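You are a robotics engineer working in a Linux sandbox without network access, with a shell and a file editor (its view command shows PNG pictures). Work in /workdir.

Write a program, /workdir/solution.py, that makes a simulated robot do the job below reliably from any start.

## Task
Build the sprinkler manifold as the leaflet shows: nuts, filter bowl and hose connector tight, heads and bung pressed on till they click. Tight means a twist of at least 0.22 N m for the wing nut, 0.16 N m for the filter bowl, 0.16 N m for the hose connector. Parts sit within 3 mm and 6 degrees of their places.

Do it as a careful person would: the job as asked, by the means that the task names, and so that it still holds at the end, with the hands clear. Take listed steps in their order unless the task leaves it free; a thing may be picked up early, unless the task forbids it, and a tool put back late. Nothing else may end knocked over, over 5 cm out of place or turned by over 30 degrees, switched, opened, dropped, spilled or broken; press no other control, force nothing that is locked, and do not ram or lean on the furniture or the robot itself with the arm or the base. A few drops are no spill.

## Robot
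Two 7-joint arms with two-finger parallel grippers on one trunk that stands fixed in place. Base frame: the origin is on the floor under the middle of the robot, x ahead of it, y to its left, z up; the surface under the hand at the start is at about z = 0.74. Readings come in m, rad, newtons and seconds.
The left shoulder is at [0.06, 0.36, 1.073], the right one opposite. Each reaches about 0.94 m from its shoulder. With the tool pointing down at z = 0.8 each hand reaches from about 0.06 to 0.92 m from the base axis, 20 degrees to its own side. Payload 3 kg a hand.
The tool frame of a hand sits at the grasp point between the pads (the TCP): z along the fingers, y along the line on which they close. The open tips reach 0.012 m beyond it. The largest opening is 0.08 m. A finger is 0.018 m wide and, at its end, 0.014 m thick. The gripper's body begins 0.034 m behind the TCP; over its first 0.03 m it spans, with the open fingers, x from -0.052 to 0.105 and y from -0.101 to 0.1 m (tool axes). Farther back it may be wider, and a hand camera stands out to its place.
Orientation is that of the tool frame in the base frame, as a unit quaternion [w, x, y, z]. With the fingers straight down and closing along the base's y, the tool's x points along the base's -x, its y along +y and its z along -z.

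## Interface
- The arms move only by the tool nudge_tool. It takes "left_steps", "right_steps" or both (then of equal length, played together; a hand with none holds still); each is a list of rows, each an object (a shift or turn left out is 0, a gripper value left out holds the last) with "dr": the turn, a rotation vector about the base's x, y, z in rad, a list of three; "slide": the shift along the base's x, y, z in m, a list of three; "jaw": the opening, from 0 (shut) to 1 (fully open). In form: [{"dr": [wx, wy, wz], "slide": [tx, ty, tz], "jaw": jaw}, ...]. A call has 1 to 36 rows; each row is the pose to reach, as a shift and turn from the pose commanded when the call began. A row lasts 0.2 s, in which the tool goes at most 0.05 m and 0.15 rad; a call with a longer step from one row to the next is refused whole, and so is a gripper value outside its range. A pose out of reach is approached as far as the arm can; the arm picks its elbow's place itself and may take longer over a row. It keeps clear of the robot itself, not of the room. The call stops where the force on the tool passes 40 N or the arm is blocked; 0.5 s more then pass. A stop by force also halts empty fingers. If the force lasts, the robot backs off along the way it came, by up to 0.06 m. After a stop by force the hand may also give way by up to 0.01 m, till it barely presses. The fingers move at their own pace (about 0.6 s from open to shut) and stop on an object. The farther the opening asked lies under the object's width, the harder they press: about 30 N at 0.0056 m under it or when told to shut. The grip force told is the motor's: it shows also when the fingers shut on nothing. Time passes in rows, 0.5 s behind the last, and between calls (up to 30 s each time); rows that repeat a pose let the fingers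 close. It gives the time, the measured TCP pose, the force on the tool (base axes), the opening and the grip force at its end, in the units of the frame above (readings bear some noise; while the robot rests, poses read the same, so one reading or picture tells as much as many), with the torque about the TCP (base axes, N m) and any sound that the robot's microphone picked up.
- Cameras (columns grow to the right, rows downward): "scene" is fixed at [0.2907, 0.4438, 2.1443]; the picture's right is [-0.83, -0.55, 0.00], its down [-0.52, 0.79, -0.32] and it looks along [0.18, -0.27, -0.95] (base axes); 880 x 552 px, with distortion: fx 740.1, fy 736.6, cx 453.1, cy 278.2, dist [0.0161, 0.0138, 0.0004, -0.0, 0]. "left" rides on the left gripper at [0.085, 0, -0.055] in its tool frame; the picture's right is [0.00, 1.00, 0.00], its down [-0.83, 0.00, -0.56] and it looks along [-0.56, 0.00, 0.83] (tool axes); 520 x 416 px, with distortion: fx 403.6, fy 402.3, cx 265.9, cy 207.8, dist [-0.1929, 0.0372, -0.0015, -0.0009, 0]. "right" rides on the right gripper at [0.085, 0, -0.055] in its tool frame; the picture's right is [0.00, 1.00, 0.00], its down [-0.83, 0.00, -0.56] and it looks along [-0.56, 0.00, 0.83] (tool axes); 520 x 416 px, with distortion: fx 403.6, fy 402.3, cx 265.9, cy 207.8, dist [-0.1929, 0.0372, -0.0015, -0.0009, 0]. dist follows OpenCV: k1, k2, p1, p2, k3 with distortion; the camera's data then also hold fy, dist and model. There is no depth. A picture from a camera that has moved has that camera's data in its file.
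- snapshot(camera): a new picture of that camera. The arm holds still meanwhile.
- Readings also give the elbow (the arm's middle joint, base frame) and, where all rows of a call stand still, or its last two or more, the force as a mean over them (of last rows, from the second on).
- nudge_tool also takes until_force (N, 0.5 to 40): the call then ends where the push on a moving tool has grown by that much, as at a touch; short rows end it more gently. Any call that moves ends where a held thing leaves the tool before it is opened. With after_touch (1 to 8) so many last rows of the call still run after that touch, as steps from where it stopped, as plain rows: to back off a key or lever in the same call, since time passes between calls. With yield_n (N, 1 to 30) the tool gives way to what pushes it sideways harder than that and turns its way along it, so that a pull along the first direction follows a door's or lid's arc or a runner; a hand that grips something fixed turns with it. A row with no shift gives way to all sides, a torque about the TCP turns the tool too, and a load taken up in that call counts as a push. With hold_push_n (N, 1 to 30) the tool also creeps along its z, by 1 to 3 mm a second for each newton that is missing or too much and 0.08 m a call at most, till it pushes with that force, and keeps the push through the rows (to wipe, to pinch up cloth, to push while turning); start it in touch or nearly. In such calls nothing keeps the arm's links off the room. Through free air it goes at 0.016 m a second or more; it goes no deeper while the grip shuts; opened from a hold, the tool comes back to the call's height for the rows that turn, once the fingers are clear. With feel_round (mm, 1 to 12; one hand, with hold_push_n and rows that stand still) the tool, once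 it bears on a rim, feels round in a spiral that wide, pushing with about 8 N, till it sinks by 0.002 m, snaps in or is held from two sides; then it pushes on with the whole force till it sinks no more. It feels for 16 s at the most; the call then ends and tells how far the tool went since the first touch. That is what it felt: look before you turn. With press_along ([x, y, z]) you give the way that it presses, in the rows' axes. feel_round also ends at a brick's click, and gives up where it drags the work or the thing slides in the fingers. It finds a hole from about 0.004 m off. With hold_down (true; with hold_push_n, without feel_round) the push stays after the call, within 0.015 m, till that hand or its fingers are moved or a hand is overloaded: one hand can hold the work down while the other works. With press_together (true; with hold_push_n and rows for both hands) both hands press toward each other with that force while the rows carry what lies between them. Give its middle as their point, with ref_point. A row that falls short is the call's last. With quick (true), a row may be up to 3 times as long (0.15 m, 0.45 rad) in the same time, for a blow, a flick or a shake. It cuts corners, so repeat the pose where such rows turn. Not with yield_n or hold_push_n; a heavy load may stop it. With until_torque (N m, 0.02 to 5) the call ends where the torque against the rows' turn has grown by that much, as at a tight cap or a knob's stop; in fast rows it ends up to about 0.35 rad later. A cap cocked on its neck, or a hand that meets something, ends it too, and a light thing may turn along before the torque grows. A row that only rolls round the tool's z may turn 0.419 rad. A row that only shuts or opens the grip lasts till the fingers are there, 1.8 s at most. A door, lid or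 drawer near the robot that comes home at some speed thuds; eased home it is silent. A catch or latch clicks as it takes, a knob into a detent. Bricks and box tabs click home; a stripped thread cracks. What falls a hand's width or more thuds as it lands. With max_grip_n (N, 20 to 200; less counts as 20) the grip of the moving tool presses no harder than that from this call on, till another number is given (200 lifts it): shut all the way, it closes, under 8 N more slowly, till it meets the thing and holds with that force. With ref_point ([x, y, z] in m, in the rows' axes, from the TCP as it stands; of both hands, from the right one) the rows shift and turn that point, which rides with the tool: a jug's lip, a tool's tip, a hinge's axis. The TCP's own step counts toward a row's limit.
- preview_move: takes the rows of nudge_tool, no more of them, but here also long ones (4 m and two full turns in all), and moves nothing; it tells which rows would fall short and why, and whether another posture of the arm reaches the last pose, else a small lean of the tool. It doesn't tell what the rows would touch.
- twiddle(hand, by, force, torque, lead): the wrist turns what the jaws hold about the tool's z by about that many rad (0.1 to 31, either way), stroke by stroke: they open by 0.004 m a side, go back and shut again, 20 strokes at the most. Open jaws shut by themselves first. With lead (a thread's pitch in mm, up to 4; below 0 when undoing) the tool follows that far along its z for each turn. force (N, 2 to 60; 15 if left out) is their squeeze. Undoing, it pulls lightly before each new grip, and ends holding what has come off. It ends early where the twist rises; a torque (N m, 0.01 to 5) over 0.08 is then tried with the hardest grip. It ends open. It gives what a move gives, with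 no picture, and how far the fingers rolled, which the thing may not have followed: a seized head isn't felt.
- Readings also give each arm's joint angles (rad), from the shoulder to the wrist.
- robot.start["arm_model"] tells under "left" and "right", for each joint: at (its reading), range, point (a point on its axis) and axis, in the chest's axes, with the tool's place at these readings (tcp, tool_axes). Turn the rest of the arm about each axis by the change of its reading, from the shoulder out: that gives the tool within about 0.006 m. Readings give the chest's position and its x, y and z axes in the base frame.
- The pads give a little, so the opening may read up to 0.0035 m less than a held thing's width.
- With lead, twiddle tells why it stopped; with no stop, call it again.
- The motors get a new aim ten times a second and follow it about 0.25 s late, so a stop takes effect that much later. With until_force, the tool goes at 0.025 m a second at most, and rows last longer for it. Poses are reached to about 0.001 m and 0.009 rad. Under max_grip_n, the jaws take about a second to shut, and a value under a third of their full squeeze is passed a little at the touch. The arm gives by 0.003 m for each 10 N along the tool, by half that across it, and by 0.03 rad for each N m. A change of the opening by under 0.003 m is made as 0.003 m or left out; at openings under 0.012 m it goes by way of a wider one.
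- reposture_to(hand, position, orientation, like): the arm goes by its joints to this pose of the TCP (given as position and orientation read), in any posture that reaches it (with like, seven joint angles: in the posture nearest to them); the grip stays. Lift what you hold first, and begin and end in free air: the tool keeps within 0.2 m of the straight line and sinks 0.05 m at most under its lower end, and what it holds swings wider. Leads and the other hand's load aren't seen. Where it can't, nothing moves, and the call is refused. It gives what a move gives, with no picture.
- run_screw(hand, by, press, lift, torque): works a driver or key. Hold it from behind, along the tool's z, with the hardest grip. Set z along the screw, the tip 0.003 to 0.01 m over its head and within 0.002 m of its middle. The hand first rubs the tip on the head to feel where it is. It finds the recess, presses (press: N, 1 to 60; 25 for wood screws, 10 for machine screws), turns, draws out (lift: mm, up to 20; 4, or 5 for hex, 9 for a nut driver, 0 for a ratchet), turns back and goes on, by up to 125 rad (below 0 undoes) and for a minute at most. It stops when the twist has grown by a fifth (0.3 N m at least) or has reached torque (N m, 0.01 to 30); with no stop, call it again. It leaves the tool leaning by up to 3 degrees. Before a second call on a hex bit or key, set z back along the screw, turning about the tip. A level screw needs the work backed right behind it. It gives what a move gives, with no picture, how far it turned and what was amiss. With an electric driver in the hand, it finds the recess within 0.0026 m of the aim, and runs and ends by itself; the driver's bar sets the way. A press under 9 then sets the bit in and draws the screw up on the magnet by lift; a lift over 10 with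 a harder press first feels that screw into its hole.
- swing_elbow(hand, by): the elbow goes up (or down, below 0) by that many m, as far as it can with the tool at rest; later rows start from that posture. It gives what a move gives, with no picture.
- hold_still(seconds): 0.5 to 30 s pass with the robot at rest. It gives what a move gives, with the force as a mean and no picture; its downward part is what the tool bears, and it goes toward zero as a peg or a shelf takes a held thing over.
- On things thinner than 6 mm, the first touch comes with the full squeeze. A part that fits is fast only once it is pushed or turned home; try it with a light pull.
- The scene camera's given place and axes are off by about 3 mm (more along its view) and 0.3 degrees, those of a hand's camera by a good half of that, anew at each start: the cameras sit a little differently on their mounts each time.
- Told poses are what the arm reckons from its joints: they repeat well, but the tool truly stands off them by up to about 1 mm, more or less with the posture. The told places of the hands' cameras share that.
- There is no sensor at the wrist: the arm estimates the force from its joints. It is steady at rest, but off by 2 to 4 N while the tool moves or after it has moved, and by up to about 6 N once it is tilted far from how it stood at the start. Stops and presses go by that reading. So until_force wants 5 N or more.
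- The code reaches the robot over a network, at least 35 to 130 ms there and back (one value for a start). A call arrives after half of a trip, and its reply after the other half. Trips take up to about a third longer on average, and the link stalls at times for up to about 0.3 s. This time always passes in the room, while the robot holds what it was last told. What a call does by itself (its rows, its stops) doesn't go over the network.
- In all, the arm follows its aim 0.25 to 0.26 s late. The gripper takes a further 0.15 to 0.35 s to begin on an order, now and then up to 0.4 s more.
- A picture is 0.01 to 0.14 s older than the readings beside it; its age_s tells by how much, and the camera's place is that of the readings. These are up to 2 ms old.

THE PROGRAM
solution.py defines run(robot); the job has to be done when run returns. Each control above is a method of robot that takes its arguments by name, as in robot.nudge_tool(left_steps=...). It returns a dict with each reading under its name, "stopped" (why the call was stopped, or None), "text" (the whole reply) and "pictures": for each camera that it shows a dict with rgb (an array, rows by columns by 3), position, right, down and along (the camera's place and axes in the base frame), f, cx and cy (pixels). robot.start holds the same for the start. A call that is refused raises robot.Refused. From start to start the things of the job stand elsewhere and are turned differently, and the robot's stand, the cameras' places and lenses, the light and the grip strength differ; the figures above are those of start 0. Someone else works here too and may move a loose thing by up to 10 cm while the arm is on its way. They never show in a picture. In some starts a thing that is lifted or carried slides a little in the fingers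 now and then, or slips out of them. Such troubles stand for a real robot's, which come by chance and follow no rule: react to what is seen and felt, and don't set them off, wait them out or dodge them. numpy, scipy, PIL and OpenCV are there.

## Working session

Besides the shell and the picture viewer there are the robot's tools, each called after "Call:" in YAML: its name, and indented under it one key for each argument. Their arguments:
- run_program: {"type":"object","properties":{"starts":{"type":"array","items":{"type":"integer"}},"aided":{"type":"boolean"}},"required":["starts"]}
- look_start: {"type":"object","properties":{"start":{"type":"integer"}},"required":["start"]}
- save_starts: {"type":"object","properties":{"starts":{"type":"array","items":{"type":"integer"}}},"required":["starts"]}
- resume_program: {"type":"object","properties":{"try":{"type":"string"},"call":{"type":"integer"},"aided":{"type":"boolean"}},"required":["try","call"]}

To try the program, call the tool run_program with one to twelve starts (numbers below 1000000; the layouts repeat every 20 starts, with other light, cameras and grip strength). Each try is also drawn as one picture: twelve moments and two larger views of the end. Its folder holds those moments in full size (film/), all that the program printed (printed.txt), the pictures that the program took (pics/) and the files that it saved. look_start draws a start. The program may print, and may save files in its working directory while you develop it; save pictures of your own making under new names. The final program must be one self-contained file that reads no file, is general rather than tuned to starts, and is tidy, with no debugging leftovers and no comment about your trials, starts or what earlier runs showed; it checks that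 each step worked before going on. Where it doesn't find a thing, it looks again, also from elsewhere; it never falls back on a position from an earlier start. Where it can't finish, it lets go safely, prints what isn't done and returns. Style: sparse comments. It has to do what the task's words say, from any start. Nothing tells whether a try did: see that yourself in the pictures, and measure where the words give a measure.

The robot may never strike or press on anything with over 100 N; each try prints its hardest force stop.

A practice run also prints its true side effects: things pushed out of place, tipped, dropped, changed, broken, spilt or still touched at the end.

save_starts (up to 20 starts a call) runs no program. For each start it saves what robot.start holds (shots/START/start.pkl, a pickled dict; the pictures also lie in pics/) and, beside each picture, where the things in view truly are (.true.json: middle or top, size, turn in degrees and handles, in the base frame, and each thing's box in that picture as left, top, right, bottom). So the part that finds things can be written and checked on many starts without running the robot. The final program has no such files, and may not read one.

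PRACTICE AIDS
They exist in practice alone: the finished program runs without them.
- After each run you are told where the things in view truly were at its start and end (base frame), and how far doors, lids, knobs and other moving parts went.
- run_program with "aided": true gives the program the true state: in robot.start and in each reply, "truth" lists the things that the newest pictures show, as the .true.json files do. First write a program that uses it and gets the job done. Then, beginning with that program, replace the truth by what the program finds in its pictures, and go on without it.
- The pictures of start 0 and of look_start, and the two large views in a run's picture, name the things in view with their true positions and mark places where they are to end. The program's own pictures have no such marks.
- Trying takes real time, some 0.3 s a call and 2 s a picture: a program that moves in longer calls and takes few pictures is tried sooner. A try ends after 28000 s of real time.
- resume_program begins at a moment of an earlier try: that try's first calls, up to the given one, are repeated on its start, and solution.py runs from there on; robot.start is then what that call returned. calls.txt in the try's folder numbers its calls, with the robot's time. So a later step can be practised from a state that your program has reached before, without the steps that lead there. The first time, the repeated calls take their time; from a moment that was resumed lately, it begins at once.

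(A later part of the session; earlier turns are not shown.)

View /workdir/v/a.png

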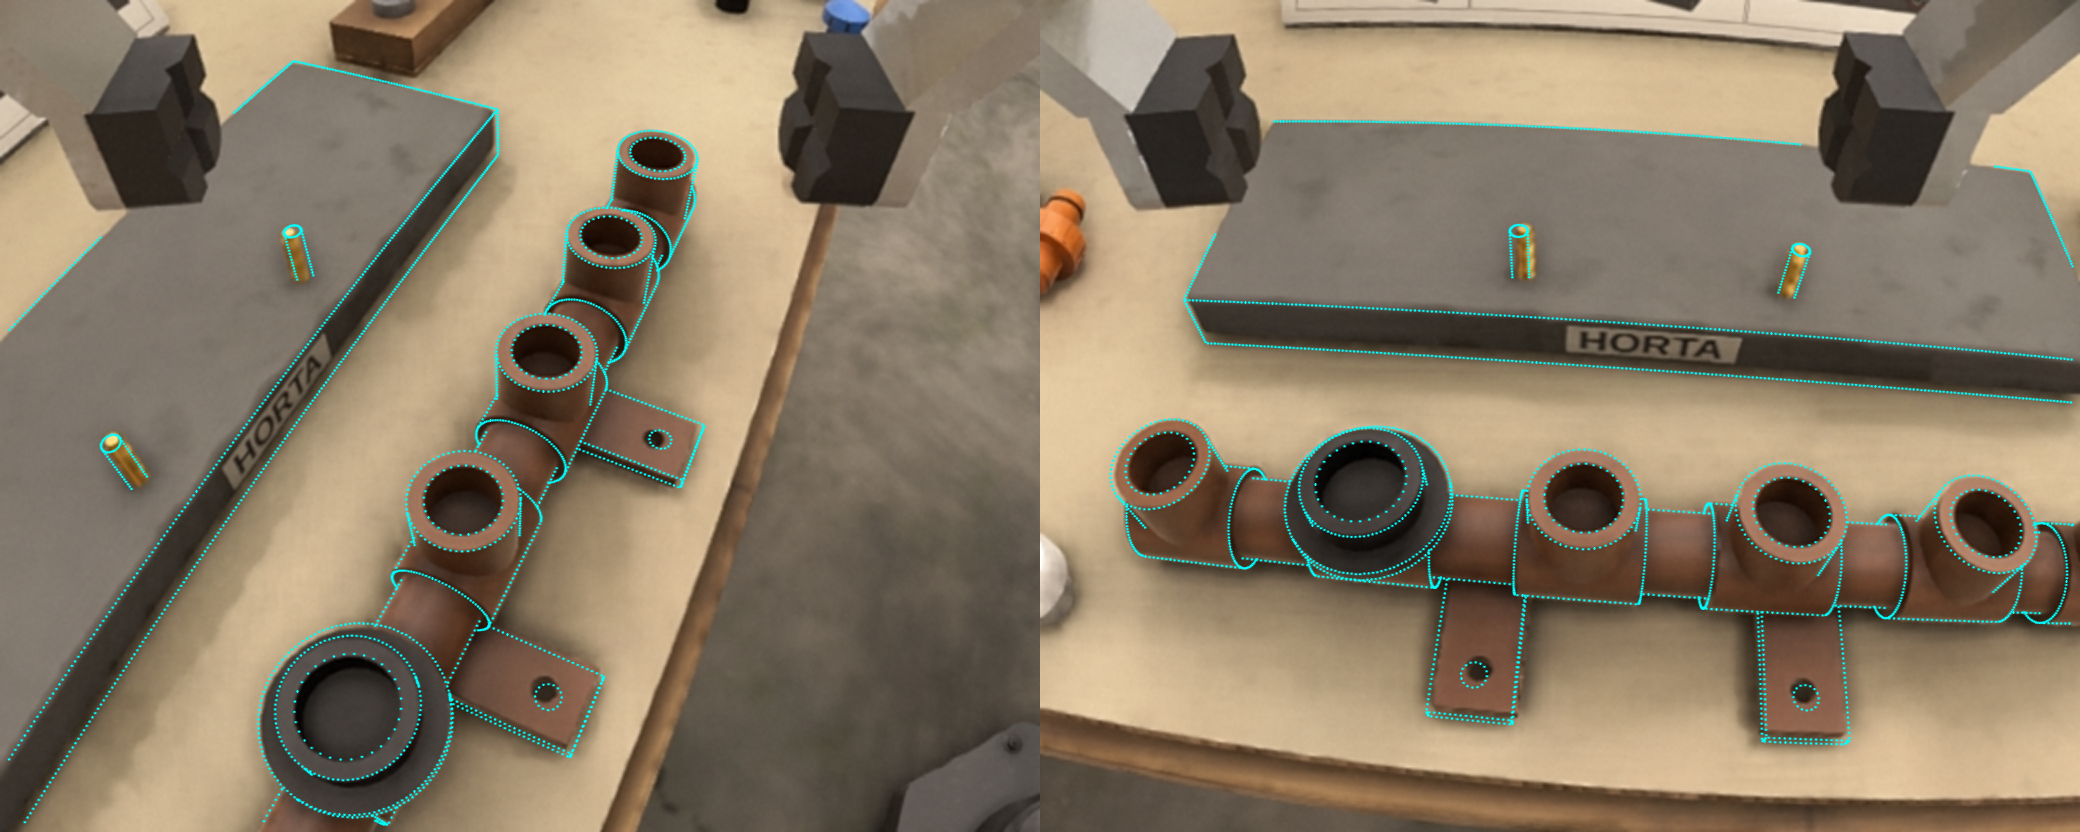

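```bash
cd /workdir && ls -la . src runs && cat src/a_base.py src/b_shapes.py
```

```text
.:
total 96
drwxr-xr-x  8 agent agent  4096 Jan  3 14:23 .
drwxr-xr-x 22 root  root   4096 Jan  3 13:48 ..
-rw-r--r--  1 agent agent  2976 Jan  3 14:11 c1.py
-rw-r--r--  1 agent agent 11893 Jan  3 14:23 cal.pkl
-rw-r--r--  1 agent agent  1974 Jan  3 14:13 dev.py
-rw-r--r--  1 agent agent  1070 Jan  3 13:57 e1.py
-rw-r--r--  1 agent agent   998 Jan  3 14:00 e2.py
-rw-r--r--  1 agent agent  1105 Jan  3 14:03 e3.py
-rw-r--r--  1 agent agent  1741 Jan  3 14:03 lib0.py
-rw-r--r--  1 agent agent   618 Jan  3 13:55 mont.py
drwxr-xr-x  2 agent agent  4096 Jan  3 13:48 pics
drwxr-xr-x 20 agent agent  4096 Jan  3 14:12 runs
drwxr-xr-x 22 agent agent  4096 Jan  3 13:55 shots
-rw-r--r--  1 agent agent  9525 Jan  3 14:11 solution.py
drwxr-xr-x  2 agent agent  4096 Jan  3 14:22 src
drwxr-xr-x  3 agent agent  4096 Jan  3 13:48 start0
-rw-r--r--  1 agent agent   947 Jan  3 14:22 t1.py
drwxr-xr-x  2 agent agent  4096 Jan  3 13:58 v
-rw-r--r--  1 agent agent  1660 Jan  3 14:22 vis.py

runs:
total 80
drwxr-xr-x 20 agent agent 4096 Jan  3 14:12 .
drwxr-xr-x  8 agent agent 4096 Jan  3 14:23 ..
drwxr-xr-x  3 agent agent 4096 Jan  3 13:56 002_start3
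drwxr-xr-x  4 agent agent 4096 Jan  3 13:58 003_start3
drwxr-xr-x  4 agent agent 4096 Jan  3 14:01 004_start3
drwxr-xr-x  4 agent agent 4096 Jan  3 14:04 005_start3
drwxr-xr-x  4 agent agent 4096 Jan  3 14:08 006_start20
drwxr-xr-x  4 agent agent 4096 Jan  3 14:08 006_start29
drwxr-xr-x  4 agent agent 4096 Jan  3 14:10 007_start20
drwxr-xr-x  4 agent agent 4096 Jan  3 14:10 007_start29
drwxr-xr-x  4 agent agent 4096 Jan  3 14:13 008_start21
drwxr-xr-x  4 agent agent 4096 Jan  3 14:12 008_start22
drwxr-xr-x  4 agent agent 4096 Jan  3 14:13 008_start24
drwxr-xr-x  4 agent agent 4096 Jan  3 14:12 008_start25
drwxr-xr-x  4 agent agent 4096 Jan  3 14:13 008_start27
drwxr-xr-x  4 agent agent 4096 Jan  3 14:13 008_start31
drwxr-xr-x  4 agent agent 4096 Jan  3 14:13 008_start32
drwxr-xr-x  4 agent agent 4096 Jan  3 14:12 008_start35
drwxr-xr-x  4 agent agent 4096 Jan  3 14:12 008_start37
drwxr-xr-x  4 agent agent 4096 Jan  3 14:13 008_start38

src:
total 40
drwxr-xr-x 2 agent agent 4096 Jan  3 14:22 .
drwxr-xr-x 8 agent agent 4096 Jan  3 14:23 ..
-rw-r--r-- 1 agent agent 2049 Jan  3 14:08 a_base.py
-rw-r--r-- 1 agent agent 6381 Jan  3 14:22 b_shapes.py
-rw-r--r-- 1 agent agent 8391 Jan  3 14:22 c_sight.py
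-rw-r--r-- 1 agent agent 4500 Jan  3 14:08 e_arm.py
"""Builds the sprinkler manifold in the order of its leaflet."""
import cv2
import numpy as np
from scipy.ndimage import gaussian_filter1d
from scipy.spatial import ConvexHull
from scipy.spatial.transform import Rotation

MM = 0.001
UP = np.array([0.0, 0.0, 1.0])
MAT_Z = 0.752
TABLE_Z = 0.740
CAMERA_AT = np.array([0.085, 0.0, -0.055])
CAMERA_ALONG = np.array([-0.56, 0.0, 0.83])


class Trouble(Exception):
    """A step did not work out."""


def turn(vector):
    return Rotation.from_rotvec(vector).as_matrix()


def rotvec(matrix):
    return Rotation.from_matrix(matrix).as_rotvec()


def unit(v):
    return v / np.maximum(np.linalg.norm(v, axis=-1, keepdims=True), 1e-12)


def norm(v):
    return np.linalg.norm(v, axis=-1)


def wrap(degrees, period=360.0):
    return (degrees + period / 2) % period - period / 2


def heading(v):
    return np.degrees(np.arctan2(v[..., 1], v[..., 0]))


def level(yaw):
    return np.array([np.cos(np.radians(yaw)), np.sin(np.radians(yaw)), 0.0])


def about_z(yaw):
    return turn(UP * np.radians(yaw))


def tool_axes(yaw, pitch):
    """Fingers down; a positive pitch points them along the yaw and lowers the camera."""
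    yaw, pitch = np.broadcast_arrays(np.radians(yaw), np.radians(pitch))
    cy, sy, cp, sp = np.cos(yaw), np.sin(yaw), np.cos(pitch), np.sin(pitch)
    rows = [[-cy * cp, -sy, cy * sp], [-sy * cp, cy, sy * sp], [-sp, 0 * sp, -cp]]
    return np.moveaxis(np.array(rows), (0, 1), (-2, -1))


class Pose:
    def __init__(self, p=(0.0, 0.0, 0.0), R=np.eye(3)):
        self.p, self.R = np.array(p, float), np.array(R, float)

    def __call__(self, points):
        return np.asarray(points, float) @ self.R.T + self.p

    def __mul__(self, other):
        return Pose(self(other.p), self.R @ other.R)

    def inverse(self):
        return Pose(-self.p @ self.R, self.R.T)

    def shifted(self, by):
        return Pose(self.p + by, self.R)

    @property
    def axis(self):
        return self.R[:, 2]

    @property
    def yaw(self):
        return heading(self.R[:, 0])


# ---------------------------------------------------------------- shapes (drawn in mm)

def ring(radius, z, x=0.0, y=0.0, count=32):
    a = (np.arange(count) + 0.5) * 2 * np.pi / count
    return np.column_stack([x + radius * np.cos(a), y + radius * np.sin(a), np.full(count, float(z))])


def drum(radius, bottom, top, *more, x=0.0):
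    return np.vstack([ring(r, z, x) for r, z in ((radius, bottom), (radius, top), *more)])


def barrel(radius, left, right, height):
    return drum(radius, left, right)[:, [2, 1, 0]] + [0, 0, height]


def brick(xs, ys, zs):
    return np.array([(x, y, z) for x in xs for y in ys for z in zs], float)


def along(a, b, step):
    count = int(np.ceil(norm(b - a) / step))
    return a + np.outer((np.arange(count) + 0.5) / count, b - a)


class Shape:
    """A union of convex pieces; marks are level circles drawn on them, such as bores."""

    def __init__(self, *pieces, marks=(), step=1.5 * MM):
        self.pieces = [np.array(piece, float) * MM for piece in pieces]
        hulls = [ConvexHull(piece) for piece in self.pieces]
        self.planes = [np.unique(hull.equations.round(7), axis=0) for hull in hulls]
        edges, skin = [], []
        for hull in hulls:
            normals = hull.equations[:, :3]
            for i, (corners, others) in enumerate(zip(hull.simplices, hull.neighbors)):
                for k, j in enumerate(others):
                    if j > i and normals[i] @ normals[j] < 0.9999:
                        a, b = hull.points[np.delete(corners, k)]
                        edges += [(p, unit(b - a), normals[i], normals[j]) for p in along(a, b, step)]
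                a, b, c = hull.points[corners]
                count = int(max(norm(b - a), norm(c - a), norm(c - b)) / (3 * step)) + 1
                skin += [a + ((b - a) * m + (c - a) * n) / count
                         for m in range(count + 1) for n in range(count + 1 - m)]
        for mark, facing in marks:
            for a, b in zip(mark * MM, np.roll(mark, 1, 0) * MM):
                edges.append(((a + b) / 2, unit(b - a), facing * UP, facing * UP))
        edges, skin = np.array(edges), np.array(skin)
        self.edges = edges[self.depth(edges[:, 0]) > -0.3 * MM]
        cosine = (self.edges[:, 2] * self.edges[:, 3]).sum(1)
        self.crease = (cosine < 0.75) | (cosine > 0.99995)
        self.skin = skin[np.unique((skin / (2 * step)).round(), axis=0, return_index=True)[1]]
        self.corners = np.vstack(self.pieces)
        self.middle = (self.corners.min(0) + self.corners.max(0)) / 2
        self.radius = norm(self.corners - self.middle).max()
        self.height = self.corners[:, 2].max()

    def depth(self, points):
        """About the distance from the surface, negative inside."""
        return np.min([(points @ e[:, :3].T + e[:, 3]).max(-1) for e in self.planes], 0)

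    def outline(self, eye):
        """Points and directions of the edges that face the eye."""
        view = eye - self.edges[:, 0]
        first, second = ((view * self.edges[:, k]).sum(1) > 0 for k in (2, 3))
        return self.edges[(first != second) | (self.crease & first), :2].transpose(1, 0, 2)

    def hides(self, points, eye, margin):
        hidden = np.zeros(len(points), bool)
        way = eye - points
        near = norm(np.cross(self.middle - points, unit(way))) < self.radius + abs(margin)
        if near.any():
            for e in self.planes:
                gap, slope = points[near] @ e[:, :3].T + e[:, 3] - margin, way[near] @ e[:, :3].T
                cross = -gap / np.where(np.abs(slope) < 1e-9, 1e-9, slope)
                enter = np.where(slope < -1e-9, cross, 0).max(1).clip(0)
                hidden[near] |= enter < np.where(slope < -1e-9, 1, cross).min(1).clip(None, 1)
        return hidden


def riser_shape(length):
    return Shape(drum(5.75, 0, 19), drum(12, 18, 26), drum(6.75, 25, length - 9), drum(4.4, length - 10, length))


PORTS = dict(connector=-140.0, filter=-80.0, long=-20.0, short=35.0, medium=90.0, bung=141.0)
PORT_TOP, SLAB_TOP, STUD_TOP = 46.0, 25.0, 47.0
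STUD_X, STUD_Y, LUG_Y, LUG_TOP = 47.5, -36.0, -38.0, 5.0
WING = np.array([(6, 3.0), (12.3, 4.8), (17.2, 12.8), (16.2, 19.2), (10.5, 19.2), (6, 9.2)])

SLAB = Shape(brick((-170, 170), (-55, 55), (0, SLAB_TOP)),
             *(drum(3, SLAB_TOP - 1, STUD_TOP) + [x, STUD_Y, 0] for x in (-STUD_X, STUD_X)))
PIPE = Shape(barrel(12.5, -150, 150, 15.5),
             *(barrel(15.5, max(x - 18, -156), min(x + 18, 156), 15.5) for x in PORTS.values()),
             *(drum(15, 15, PORT_TOP, x=x) for name, x in PORTS.items() if name != "filter"),
             drum(23.5, 33, 37, x=PORTS["filter"]), drum(17, 25, PORT_TOP, x=PORTS["filter"]),
             *(brick((x - 12, x + 12), (-50, 0), (0, LUG_TOP)) for x in (-STUD_X, STUD_X)),
             marks=[(ring(12.5 if name == "filter" else 10.4, PORT_TOP, x), 1) for name, x in PORTS.items()]
             + [(ring(3.8, LUG_TOP, x, LUG_Y, 16), 1) for x in (-STUD_X, STUD_X)])
BLOCK = Shape(brick((-85, 85), (-25, 25), (0, 24)))
LEAFLET = Shape([(x, y, z) for x in (-212, 212) for y, z in ((168, 0), (318, 272), (330, 0))], step=5 * MM)
NUT = Shape(drum(7.3, 0, 9.5), *([(s * x, y, z) for x, z in WING for y in (-1.8, 1.8)] for s in (-1, 1)), step=MM)
SCREEN = Shape(drum(11.8, 0, 53, (10.8, 54)))
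BOWL = Shape(drum(21, 0, 61, (17, 64)), marks=[(ring(17.3, 0), -1)])
CONNECTOR = Shape(drum(10, 0, 14), drum(16, 13, 26), drum(8, 25, 44, (6.5, 48)))
BUNG = Shape(drum(10, 0, 14), drum(14.5, 13, 24.5, (13, 26)))
GROMMET = Shape(drum(10, 0, 14), drum(14.5, 13, 23), marks=[(ring(6.2, 23), 1), (ring(6.2, 0), -1)])
HEAD = Shape(drum(8.5, 0, 14), drum(13, 13, 22, (4, 26)), marks=[(ring(4.6, 0), -1)])
FINGER = Shape(brick((-9, 9), (0, 14.5), (-6, 12)),
               np.vstack([brick((-9, 9), (6, 14.5), (6,)), brick((-10.5, 10.5), (11, 25.5), (-22, -34))]))


class Thing:
    def __init__(self, name, shape, colour=None, pose=None):
        self.name, self.shape, self.colour, self.pose = name, shape, colour, pose
        self.fitted = False

    @property
    def centre(self):
        return self.pose(self.shape.middle)

    def at(self, pose):
        return Thing(self.name, self.shape, self.colour, pose)


def fingers(tool, opening):
    return [Thing("finger", FINGER, None, tool * Pose([0, side * opening / 2, 0], about_z(90 - 90 * side)))
            for side in (1, -1)]
```

```bash
cd /workdir && cat src/c_sight.py src/e_arm.py c1.py dev.py vis.py t1.py mont.py
```

```text
# ---------------------------------------------------------------- pictures and model fits

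def twisted(pose, twist, pivot):
    R = turn(twist[3:])
    return Pose(R @ (pose.p - pivot) + pivot + twist[:3], R @ pose.R)


def freedom(slide=(0, 0, 0), spin=(0, 0, 0), axes=np.eye(3)):
    """Rows of twists, each as large as its motion is uncertain (mm and degrees)."""
    rows = np.kron(np.eye(2), axes.T) * np.r_[np.array(slide) * MM, np.radians(spin)][:, None]
    return rows[norm(rows) > 0]


class Shot:
    def __init__(self, picture, mount=Pose(), blinds=()):
        axes = np.column_stack([picture[key] for key in ("right", "down", "along")])
        self.told = Pose(picture["position"], Rotation.from_matrix(axes).as_matrix())
        self.pose = self.told * mount
        self.K = np.array([[picture["f"], 0, picture["cx"]], [0, picture["fy"], picture["cy"]], [0, 0, 1]])
        self.dist = np.array(picture["dist"], float)
        self.rgb = np.ascontiguousarray(picture["rgb"])
        self.size = self.rgb.shape[1::-1]
        self.blinds = list(blinds)
        soft = cv2.GaussianBlur(np.sqrt(self.rgb.astype(np.float32) + 4), (0, 0), 0.7)
        self.slopes = [cv2.Scharr(soft, -1, dx, 1 - dx) / 32 for dx in (1, 0)]

    def project(self, points):
        local = self.pose.inverse()(points)
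        xy = local[..., :2] / np.maximum(local[..., 2:], 0.005)
        xy = xy / np.maximum(1, norm(xy)[..., None] / 1.3)
        x, y = xy[..., 0], xy[..., 1]
        k1, k2, p1, p2, k3 = self.dist
        r = x * x + y * y
        gain = 1 + r * (k1 + r * (k2 + r * k3))
        bent = [x * gain + 2 * p1 * x * y + p2 * (r + 2 * x * x), y * gain + p1 * (r + 2 * y * y) + 2 * p2 * x * y]
        return np.stack(bent, -1) * np.diag(self.K)[:2] + self.K[:2, 2]

    def rays(self, pixels):
        xy = cv2.undistortPoints(np.array(pixels, float).reshape(-1, 1, 2), self.K, self.dist)[:, 0]
        return (np.c_[xy, np.ones(len(xy))] @ self.pose.R.T).reshape(np.shape(pixels)[:-1] + (3,))

    def ground(self, pixels, z):
        rays = self.rays(pixels)
        return self.pose.p + rays * (z - self.pose.p[2]) / np.minimum(rays[..., 2:], -0.01)

    def inside(self, pixels, border=2):
        return ((pixels >= border) & (pixels < np.array(self.size) - 1 - border)).all(-1)

    def covered(self, points, things, margin):
        hidden = np.zeros(len(points), bool)
        for thing in things:
            back = thing.pose.inverse()
            hidden |= thing.shape.hides(back(points), back(self.pose.p), margin)
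        return hidden

    def draw(self, things, grow=0):
        mask = np.zeros(self.size[::-1], np.uint8)
        for thing in things:
            for piece in thing.shape.pieces:
                hull = cv2.convexHull((16 * self.project(thing.pose(piece))).round().astype(np.int32))
                cv2.fillConvexPoly(mask, hull, 1, shift=4)
        return (cv2.dilate(mask, np.ones((2 * grow + 1,) * 2, np.uint8)) if grow else mask) > 0

    def contour(self, thing, others):
        """Visible edge points of a thing: in space, in the picture, and their normals there."""
        points, ways = thing.shape.outline(thing.pose.inverse()(self.pose.p))
        points, ways = thing.pose(points), ways @ thing.pose.R.T
        keep = self.inside(self.project(points), 3)
        points, ways = points[keep], ways[keep]
        keep = ~(self.covered(points, [thing, *others], -0.3 * MM) | self.covered(points, self.blinds, MM))
        points, ways = points[keep], ways[keep]
        pixels = self.project(points)
        return points, pixels, unit(self.project(points + ways * 1e-4) - pixels)[:, ::-1] * [1, -1]

    def edginess(self, pixels, normals, offsets):
        spots = (pixels[:, None] + normals[:, None] * offsets[:, None]).astype(np.float32)
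        gx, gy = (cv2.remap(g, spots, None, cv2.INTER_CUBIC, borderMode=cv2.BORDER_CONSTANT) for g in self.slopes)
        nx, ny = normals[:, 0, None, None], normals[:, 1, None, None]
        across = norm(gx * nx + gy * ny)
        strength = across - 0.6 * norm(gx * ny - gy * nx) - 0.5 * gaussian_filter1d(across, 7, axis=1)
        return np.maximum(strength, 0)

    def shifts(self, points, normals, twists, pivot):
        """How far each twist moves each point along its normal, in pixels."""
        moves = twists[:, None, :3] + np.cross(twists[:, None, 3:], points - pivot)
        return (((self.project(points + moves * 0.01) - self.project(points)) * normals).sum(-1) / 0.01).T


def align(strength, offsets, J, before, noise=2.0):
    """The step that brings contour points onto edges, and how well they then lie there."""
    step = np.zeros(J.shape[1])
    peak = strength / (strength.max(1, keepdims=True) + 0.12)
    if offsets[-1] > 3:
        grid = np.linspace(-1, 1, 31)
        span = np.minimum(offsets[-1] / np.maximum(np.abs(J[:, :2]).max(0), 1e-6), 4)
        trials = np.stack(np.meshgrid(grid, grid), -1).reshape(-1, 2) * span
        cells = ((trials @ J[:, :2].T - offsets[0]) * 2).round().astype(int).clip(0, len(offsets) - 1)
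        votes = gaussian_filter1d(peak, 2, axis=1)[np.arange(len(J)), cells].mean(1)
        step[:2] = trials[np.argmax(votes - 0.002 * ((trials + before[:2]) ** 2).sum(1))]
    for width in (2.0, 1.6, 1.3, 1.1, 1.0, 0.9, 0.8, 0.8, 0.8, 0.8):
        weights = peak ** 2 * np.exp(-0.5 * ((offsets - (J @ step)[:, None]) / width) ** 2)
        total = weights.sum(1) + 1e-9
        trust = total / (total + 0.5) / noise ** 2
        step = np.linalg.solve((J.T * trust) @ J + np.eye(len(step)), (J.T * trust) @ (weights @ offsets / total) - before)
    cells = ((J @ step - offsets[0]) * 2).round().astype(int).clip(0, len(offsets) - 1)
    found = strength[np.arange(len(J)), cells]
    return step, found / (found + 0.1)


def fit(thing, shots, twists, others=(), reach=(8, 3, 3)):
    """Moves a thing within its freedom till its edges lie on those seen; returns pose and score."""
    pivot, total, score = thing.centre, np.zeros(len(twists)), 0.0
    pose = thing.pose
    for pixels_off in reach:
        offsets = np.arange(-pixels_off, pixels_off + 0.1, 0.5)
        strengths, Js = [], []
        for shot in shots:
            points, pixels, normals = shot.contour(thing.at(pose), others)
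            if len(points):
                strengths.append(shot.edginess(pixels, normals, offsets))
                Js.append(shot.shifts(points, normals, twists, pivot))
        if sum(map(len, Js)) < 12:
            return thing.pose, 0.0
        step, found = align(np.vstack(strengths), offsets, np.vstack(Js), total)
        total, score = total + step, found.mean()
        pose = twisted(thing.pose, total @ twists, pivot)
    return pose, score


def calibrate(shots, things, others, mount):
    """Finds how a hand camera sits from pictures taken with the wrist turned; also moves the things."""
    lens = freedom((1.7, 1.7, 2.2), (0.17, 0.17, 0.17))
    loose = freedom((5, 5, 0), (0, 0, 2))
    starts, pivots = [t.pose for t in things], [t.centre for t in things]
    total, scores = np.zeros(6 + 3 * len(things)), []
    total[:6] = np.r_[mount.p, rotvec(mount.R)] / np.diag(lens)
    for pixels_off in (7, 5, 3, 3, 3):
        offsets = np.arange(-pixels_off, pixels_off + 0.1, 0.5)
        strengths, Js = [], []
        for shot in shots:
            for k, thing in enumerate(things):
                points, pixels, normals = shot.contour(thing, [t for t in [*things, *others] if t is not thing])
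                if len(points):
                    J = np.zeros((len(points), len(total)))
                    J[:, :6] = -shot.shifts(points, normals, lens @ np.kron(np.eye(2), shot.told.R.T), shot.told.p)
                    J[:, 6 + 3 * k:9 + 3 * k] = shot.shifts(points, normals, loose, pivots[k])
                    strengths.append(shot.edginess(pixels, normals, offsets))
                    Js.append(J)
        step, found = align(np.vstack(strengths), offsets, np.vstack(Js), total)
        scores = [part.mean() for part in np.split(found, np.cumsum([len(J) for J in Js])[:-1])]
        total = total + step
        mount = twisted(Pose(), total[:6] @ lens, np.zeros(3))
        for shot in shots:
            shot.pose = shot.told * mount
        for k, thing in enumerate(things):
            thing.pose = twisted(starts[k], total[6 + 3 * k:9 + 3 * k] @ loose, pivots[k])
    return mount, min(scores)


# ---------------------------------------------------------------- arms

class Arm:
    def __init__(self, robot, side):
        self.robot, self.side = robot, side
        self.sign = 1 if side == "left" else -1
        model = robot.start["arm_model"][side]
        chest = Pose(robot.start["chest position"], np.array(robot.start["chest axes"]).T)
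        self.q0, self.limits = np.array(model["at"]), np.array(model["range"])
        self.points, self.axes = chest(model["point"]), unit(np.array(model["axis"]) @ chest.R.T)
        self.home = chest * Pose(model["tcp"], np.array(model["tool_axes"]).T)
        self.shoulder = self.points[0]
        self.yaw = 0.0
        self.mount = Pose()
        self.held = None
        self.read(robot.start)

    def read(self, reply):
        w, x, y, z = reply[self.side + "_orientation"]
        self.pose = Pose(reply[self.side + "_position"], Rotation.from_quat([x, y, z, w]).as_matrix())
        self.opening = reply[self.side + "_opening"]
        self.force = np.array(reply[self.side + "_force"])
        self.torque = np.array(reply[self.side + "_ft_torque"])
        self.joints = np.array(reply[self.side + "_joint angles"])
        self.yaw += wrap(heading(self.pose.R[:, 1]) - 90 - self.yaw)
        self.pitch = np.degrees(np.arctan2(-self.pose.R[2, 0], -self.pose.R[2, 2]))
        self.reply = reply
        return reply

    def bearing(self, p):
        return heading(np.asarray(p) - self.shoulder)

    def forward(self, q):
        n = len(q)
        R, t = np.tile(np.eye(3), (n, 1, 1)), np.zeros((n, 3))
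        points, axes = np.zeros((n, 7, 3)), np.zeros((n, 7, 3))
        for j in range(7):
            points[:, j], axes[:, j] = R @ self.points[j] + t, R @ self.axes[j]
            R = R @ turn(np.outer(q[:, j] - self.q0[j], self.axes[j]))
            t = points[:, j] - R @ self.points[j]
        return R @ self.home.p + t, R @ self.home.R, points, axes

    def postures(self, p, yaw, pitch):
        """Elbow-up joint angles for many tool poses, and whether each is usable."""
        yaw, pitch = np.broadcast_arrays(np.atleast_1d(yaw), np.atleast_1d(pitch))
        p, goal = np.broadcast_to(p, (len(yaw), 3)), tool_axes(yaw, pitch)
        swing = self.bearing(p - 0.2 * goal[:, :, 2])
        q = np.tile([0.0, 0.5, 0.0, 1.7, 0.0, 0.9, 0.0], (len(yaw), 1))
        q[:, 0] = np.radians(swing) * self.axes[0, 2]
        q[:, 6] = np.radians(yaw - swing) * np.sign(self.axes[6, 2])
        stiff = np.array([1, 1, 0.15, 1, 1, 1, 1])
        for _ in range(25):
            tcp, R, points, axes = self.forward(q)
            error = np.hstack([p - tcp, 0.2 * rotvec(goal @ R.transpose(0, 2, 1))])
            J = np.concatenate([np.cross(axes, tcp[:, None] - points), 0.2 * axes], 2) * stiff[:, None]
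            step = J @ np.linalg.solve(J.transpose(0, 2, 1) @ J + 2e-4 * np.eye(6), error[..., None])
            step = step[..., 0] * stiff
            q += step / np.maximum(1, np.abs(step).max(1, keepdims=True) / 0.4)
            q[:, 3] = np.maximum(q[:, 3], 0.55)
        margin = np.minimum(q - self.limits[:, 0], self.limits[:, 1] - q).min(1)
        return q, (norm(error) < 0.001) & (margin > 0.12) & (q[:, 3] > 0.7), points

    def send(self, poses, jaw=None, **options):
        rows = [{"slide": (pose.p - self.pose.p).tolist(),
                 "dr": rotvec(pose.R @ self.pose.R.T).tolist()} for pose in poses]
        if jaw is not None:
            rows[0]["jaw"] = float(np.clip(jaw / 0.08, 0, 1))
        return self.read(self.robot.nudge_tool(**{self.side + "_steps": rows}, **options))

    def follow(self, stations, jaw=None, step=0.045, **options):
        """Goes through (position, yaw, pitch) stations; returns whether nothing stopped it."""
        path, last = [], np.array([*self.pose.p, self.yaw, self.pitch])
        for p, yaw, pitch in stations:
            now = np.array([*p, yaw, pitch])
            way = now - last
            count = int(np.ceil(max(norm(way[:3]) / step, np.hypot(*way[3:]) / 7.6, 1e-6)))
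            path += [last + way * k / count for k in range(1, count + 1)]
            last = now
        for first in range(0, len(path), 36):
            part = path[first:first + 36]
            reply = self.send([Pose(s[:3], tool_axes(*s[3:])) for s in part], jaw, **options)
            if reply["stopped"] or norm(self.pose.p - part[-1][:3]) > 0.012:
                return False
            self.yaw = part[-1][3] + wrap(self.yaw - part[-1][3])
        return True


import pickle
def run(robot):
    A={s:Arm(robot,s) for s in ('left','right')}
    T=[]; log=[]
    def add(o):
        for t in o['truth']:
            if not any(k['name']==t['name'] and norm(np.array(k['centre'])-t['centre'])<0.01 for k in T): T.append(t)
    add(robot.start)
    def snap(a,tag):
        o=robot.snapshot(camera=a.side); add(o)
        pic={k:v for k,v in o['pictures'][a.side].items() if k!='rgb'}
        log.append(dict(tag=tag,side=a.side,p=a.pose.p,R=a.pose.R,open=a.opening,q=a.joints,truth=o['truth'],pic=pic))
    def go(a,p,yaw,pitch):
        q,ok,_=a.postures(p,yaw,pitch)
        if not ok[0]: return False
        if not a.follow([(p,yaw,pitch)]): print('fail',a.reply['text'][-200:])
        log.append(dict(tag='ik',q=q[0],got=a.joints,p=p,yaw=yaw,pitch=pitch,at=a.pose.p,side=a.side))
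        return True
    def look(a,t,dist,yaw,pitch,tag):
        R=tool_axes(yaw,pitch); p=np.array(t)-R@(CAMERA_ALONG*dist+CAMERA_AT)
        if go(a,p,yaw,pitch): snap(a,tag)
        else: print('noreach',tag)
    for a in A.values():
        look(a,[0.66,0.2*a.sign,MAT_Z],0.55,-12*a.sign,-10,'first')
    r=[t for t in T if t['name']=='long riser'][0]
    u=level(r['yaw']); v=level(r['yaw']+90); c=np.array(r['centre'])-0.293*u-0.03*v; c[2]=MAT_Z
    for a in A.values():
        look(a,c-a.sign*0.26*u-0.09*v,0.40,r['yaw']+90,-14,'survey')
        look(a,c-a.sign*0.38*u+0.0*v,0.42,r['yaw']+90+a.sign*10,-4,'survey')
    pipe=[t for t in T if t['name']=='manifold pipe'][0]
    for a in A.values():
        p=np.array(pipe['centre'])+[0,0.03*a.sign,0.15]
        for yaw in (-70,0,70): go(a,p,yaw*a.sign,0); snap(a,'calib')
        go(a,p+[0,0,0.05],0,0)
        if a.side=='left':
            look(a,c-0.036*v+0.03*UP,0.2,r['yaw']+90,5,'studs')
            go(a,a.pose.p+[0,0,0.05],0,0)
            look(a,c+0.19*v+0.09*UP,0.42,r['yaw']+90,22,'leaflet')
        for t in sorted(T,key=lambda t:t['centre'][1]*a.sign):
            if t['name'] in('manifold pipe','mounting slab','riser block'): continue
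            if (t['name'].split()[-1] in('riser','head','grommet'))!=(a.side=='right'): continue
            p=np.array(t['centre']); p[2]=t['foot_top_z'][1]+0.055
            if a.side=='right':
                d=min(np.hypot(*(p-k['centre'])[:2]) for k in T if 'riser' in k['name'])
                if d<0.14: p[2]=max(p[2],0.90)
            else: p[2]=max(p[2],0.84)
            yaw=a.bearing(p)
            for pitch in (0,10,20,30):
                if a.postures(p,yaw,pitch)[1][0]: break
            p=p-level(yaw)*np.tan(np.radians(pitch))*(p[2]-t['centre'][2])
            hi=0.93 if a.side=='right' else 0.87
            a.follow([([*a.pose.p[:2],max(hi,a.pose.p[2])],a.yaw,a.pitch),([*p[:2],max(hi,p[2])],yaw,pitch),(p,yaw,pitch)])
            snap(a,t['name']); log[-1]['thing']=t
        a.follow([([*a.pose.p[:2],1.0],a.yaw,0),([0.5,0.45*a.sign,1.1],0,0)])
    pickle.dump(dict(log=log,T=T,slab=(c,r['yaw'])),open('log.pkl','wb'))
import cv2, numpy as np, json, glob, pickle
from mont import mont
def load(f):
    d=json.load(open(f.replace('.png','.json')))
    d={k:(np.array(v) if isinstance(v,list) else v) for k,v in d.items()}
    d['rgb']=cv2.imread(f)[:,:,::-1].copy(); return d
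def proj(d,P):
    P=np.asarray(P,float)-d['position']; z=P@d['along']; x=P@d['right']/z; y=P@d['down']/z
    k1,k2,p1,p2,k3=d['dist']; r=x*x+y*y; s=1+k1*r+k2*r*r
    return np.stack([d['f']*(x*s+2*p1*x*y+p2*(r+2*x*x))+d['cx'],d['fy']*(y*s+p1*(r+2*y*y)+2*p2*x*y)+d['cy']],-1)
def rect(d,o,u,v,ur,vr,s=8,grid=5,gamma=1.0):
    U,V=np.meshgrid(np.arange(ur[0],ur[1],1/s),np.arange(vr[1],vr[0],-1/s))
    P=np.array(o)+(U[...,None]*np.array(u)+V[...,None]*np.array(v))/1000
    m=proj(d,P).astype(np.float32)
    im=cv2.remap(d['rgb'][:,:,::-1].copy(),m[...,0],m[...,1],cv2.INTER_CUBIC)
    im=(255*(im/255.)**gamma).astype(np.uint8)
    for a in range(int(np.ceil(ur[0]/grid))*grid,ur[1],grid):
        for b in range(int(np.ceil(vr[0]/grid))*grid,vr[1],grid):
            x=int((a-ur[0])*s); y=int((vr[1]-b)*s)
            cv2.circle(im,(x,y),1 if (a or b) else 3,(255,255,0) if (a%(2*grid) or b%(2*grid)) else (0,0,255),-1)
        if a%(2*grid)==0: cv2.putText(im,str(a),(int((a-ur[0])*s)-8,12),0,0.4,(255,0,0),1)
    for b in range(int(np.ceil(vr[0]/grid))*grid,vr[1],grid):
        if b%(2*grid)==0: cv2.putText(im,str(b),(0,int((vr[1]-b)*s)+4),0,0.4,(255,0,0),1)
    return im
def ax(yaw):
    a=np.radians(yaw); return np.array([np.cos(a),np.sin(a),0]),np.array([-np.sin(a),np.cos(a),0])
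Z=np.array([0,0,1.])
def dataset(pat='runs/00[78]_start*'):
    out={}
    for d in sorted(glob.glob(pat)):
        L=pickle.load(open(d+'/log.pkl','rb'))
        f=[x for x in sorted(glob.glob(d+'/pics/*.png')) if '/000_' not in x]
        e=[x for x in L['log'] if x['tag']!='ik']
        assert len(e)==len(f)
        for x,ff in zip(e,f): x['file']=ff
        L['shots']=e; out[int(d.split('start')[1])]=L
    return out
from dev import *
import time
for _f in sorted(glob.glob('src/[a-d]_*.py')): exec(compile(open(_f).read(),_f,'exec'))
def mkshot(x,mount=None):
    p=dict(x['pic']); p['rgb']=cv2.imread(x['file'])[:,:,::-1]
    return Shot(p,mount or Pose(),fingers(Pose(x['p'],x['R']),x['open']))
SH={'manifold pipe':PIPE,'wing nut':NUT,'filter screen':SCREEN,'filter bowl':BOWL,'hose connector':CONNECTOR,'flushing bung':BUNG,'rubber grommet':GROMMET,'long riser':riser_shape(120),'medium riser':riser_shape(100),'short riser':riser_shape(80),'red sprinkler head':HEAD,'green sprinkler head':HEAD,'blue sprinkler head':HEAD,'mounting slab':SLAB,'riser block':BLOCK}
def true_thing(t,flip=0):
    s=SH[t['name']]
    if t['name']=='wing nut' or t['tilt'] in (0,180): R=about_z(t['yaw'])@turn([np.radians(t['tilt']),0,0])
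    else: R=about_z(t['yaw']+flip)@turn([0,np.radians(t['tilt']),0])
    return Thing(t['name'],s,None,Pose(np.array(t['centre'])-R@s.middle,R))
def overlay(shot,things,others=(),scale=2,crop=None,gamma=1.0):
    im=cv2.resize(shot.rgb[:,:,::-1],None,fx=scale,fy=scale,interpolation=cv2.INTER_CUBIC)
    if gamma!=1: im=(255*(im/255.)**gamma).astype(np.uint8)
    for t in things:
        _,px,_=shot.contour(t,[o for o in list(things)+list(others) if o is not t])
        for p in px: cv2.circle(im,tuple((((p+0.5)*scale-0.5)*8).round().astype(int)),5,(255,255,0),-1,cv2.LINE_AA,3)
    if crop:
        c=(shot.project(things[0].centre)*scale).astype(int); h=crop*scale
        im=cv2.copyMakeBorder(im,2*h,2*h,2*h,2*h,cv2.BORDER_CONSTANT); c=c.clip(-h,np.array(shot.size)*scale+h)+2*h; im=im[c[1]-h:c[1]+h,c[0]-h:c[0]+h]
    return im[::-1,::-1].copy()
from vis import *
D=dataset(); CAL={}
for s,L in D.items():
    c,yaw=L['slab']
    for side in ('left','right'):
        shots=[mkshot(x) for x in L['shots'] if x['tag']=='calib' and x['side']==side]
        pipe=true_thing([t for t in L['T'] if t['name']=='manifold pipe'][0]); slab=Thing('slab',SLAB,None,Pose(c,about_z(yaw)))
        t0=time.time()
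        for t in (pipe,slab): t.pose,sc=fit(t,shots[1:2],freedom((4,4,0),(0,0,1.5)),reach=(14,5,3))
        m,sc=calibrate(shots,[pipe,slab],[],Pose())
        CAL[s,side]=(m,pipe.pose,slab.pose)
        print(s,side,(m.p*1000).round(2),np.degrees(rotvec(m.R)).round(2),round(sc,2),(pipe.centre*1000).round(1),round(pipe.pose.yaw,2),(slab.centre*1000).round(1)[:2],round(slab.pose.yaw,2),round(time.time()-t0,1))
        if s==21 and side=='left': mont([overlay(x,[pipe,slab]) for x in shots[:2]],'v/a.png',2)
pickle.dump({k:[(p.p,p.R) for p in v] for k,v in CAL.items()},open('cal.pkl','wb'))
import cv2, numpy as np, sys
def mont(files,out,cols,scale=1.0,labels=None):
    ims=[cv2.imread(f) if isinstance(f,str) else f for f in files]
    ims=[cv2.resize(i,None,fx=scale,fy=scale,interpolation=cv2.INTER_AREA if scale<1 else cv2.INTER_CUBIC) for i in ims]
    h=max(i.shape[0] for i in ims); w=max(i.shape[1] for i in ims)
    rows=(len(ims)+cols-1)//cols
    M=np.zeros((rows*h,cols*w,3),np.uint8)
    for k,i in enumerate(ims):
        r,c=divmod(k,cols); M[r*h:r*h+i.shape[0],c*w:c*w+i.shape[1]]=i
        if labels: cv2.putText(M,str(labels[k]),(c*w+4,r*h+16),0,0.55,(0,255,255),2)
    cv2.imwrite(out,M)
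```

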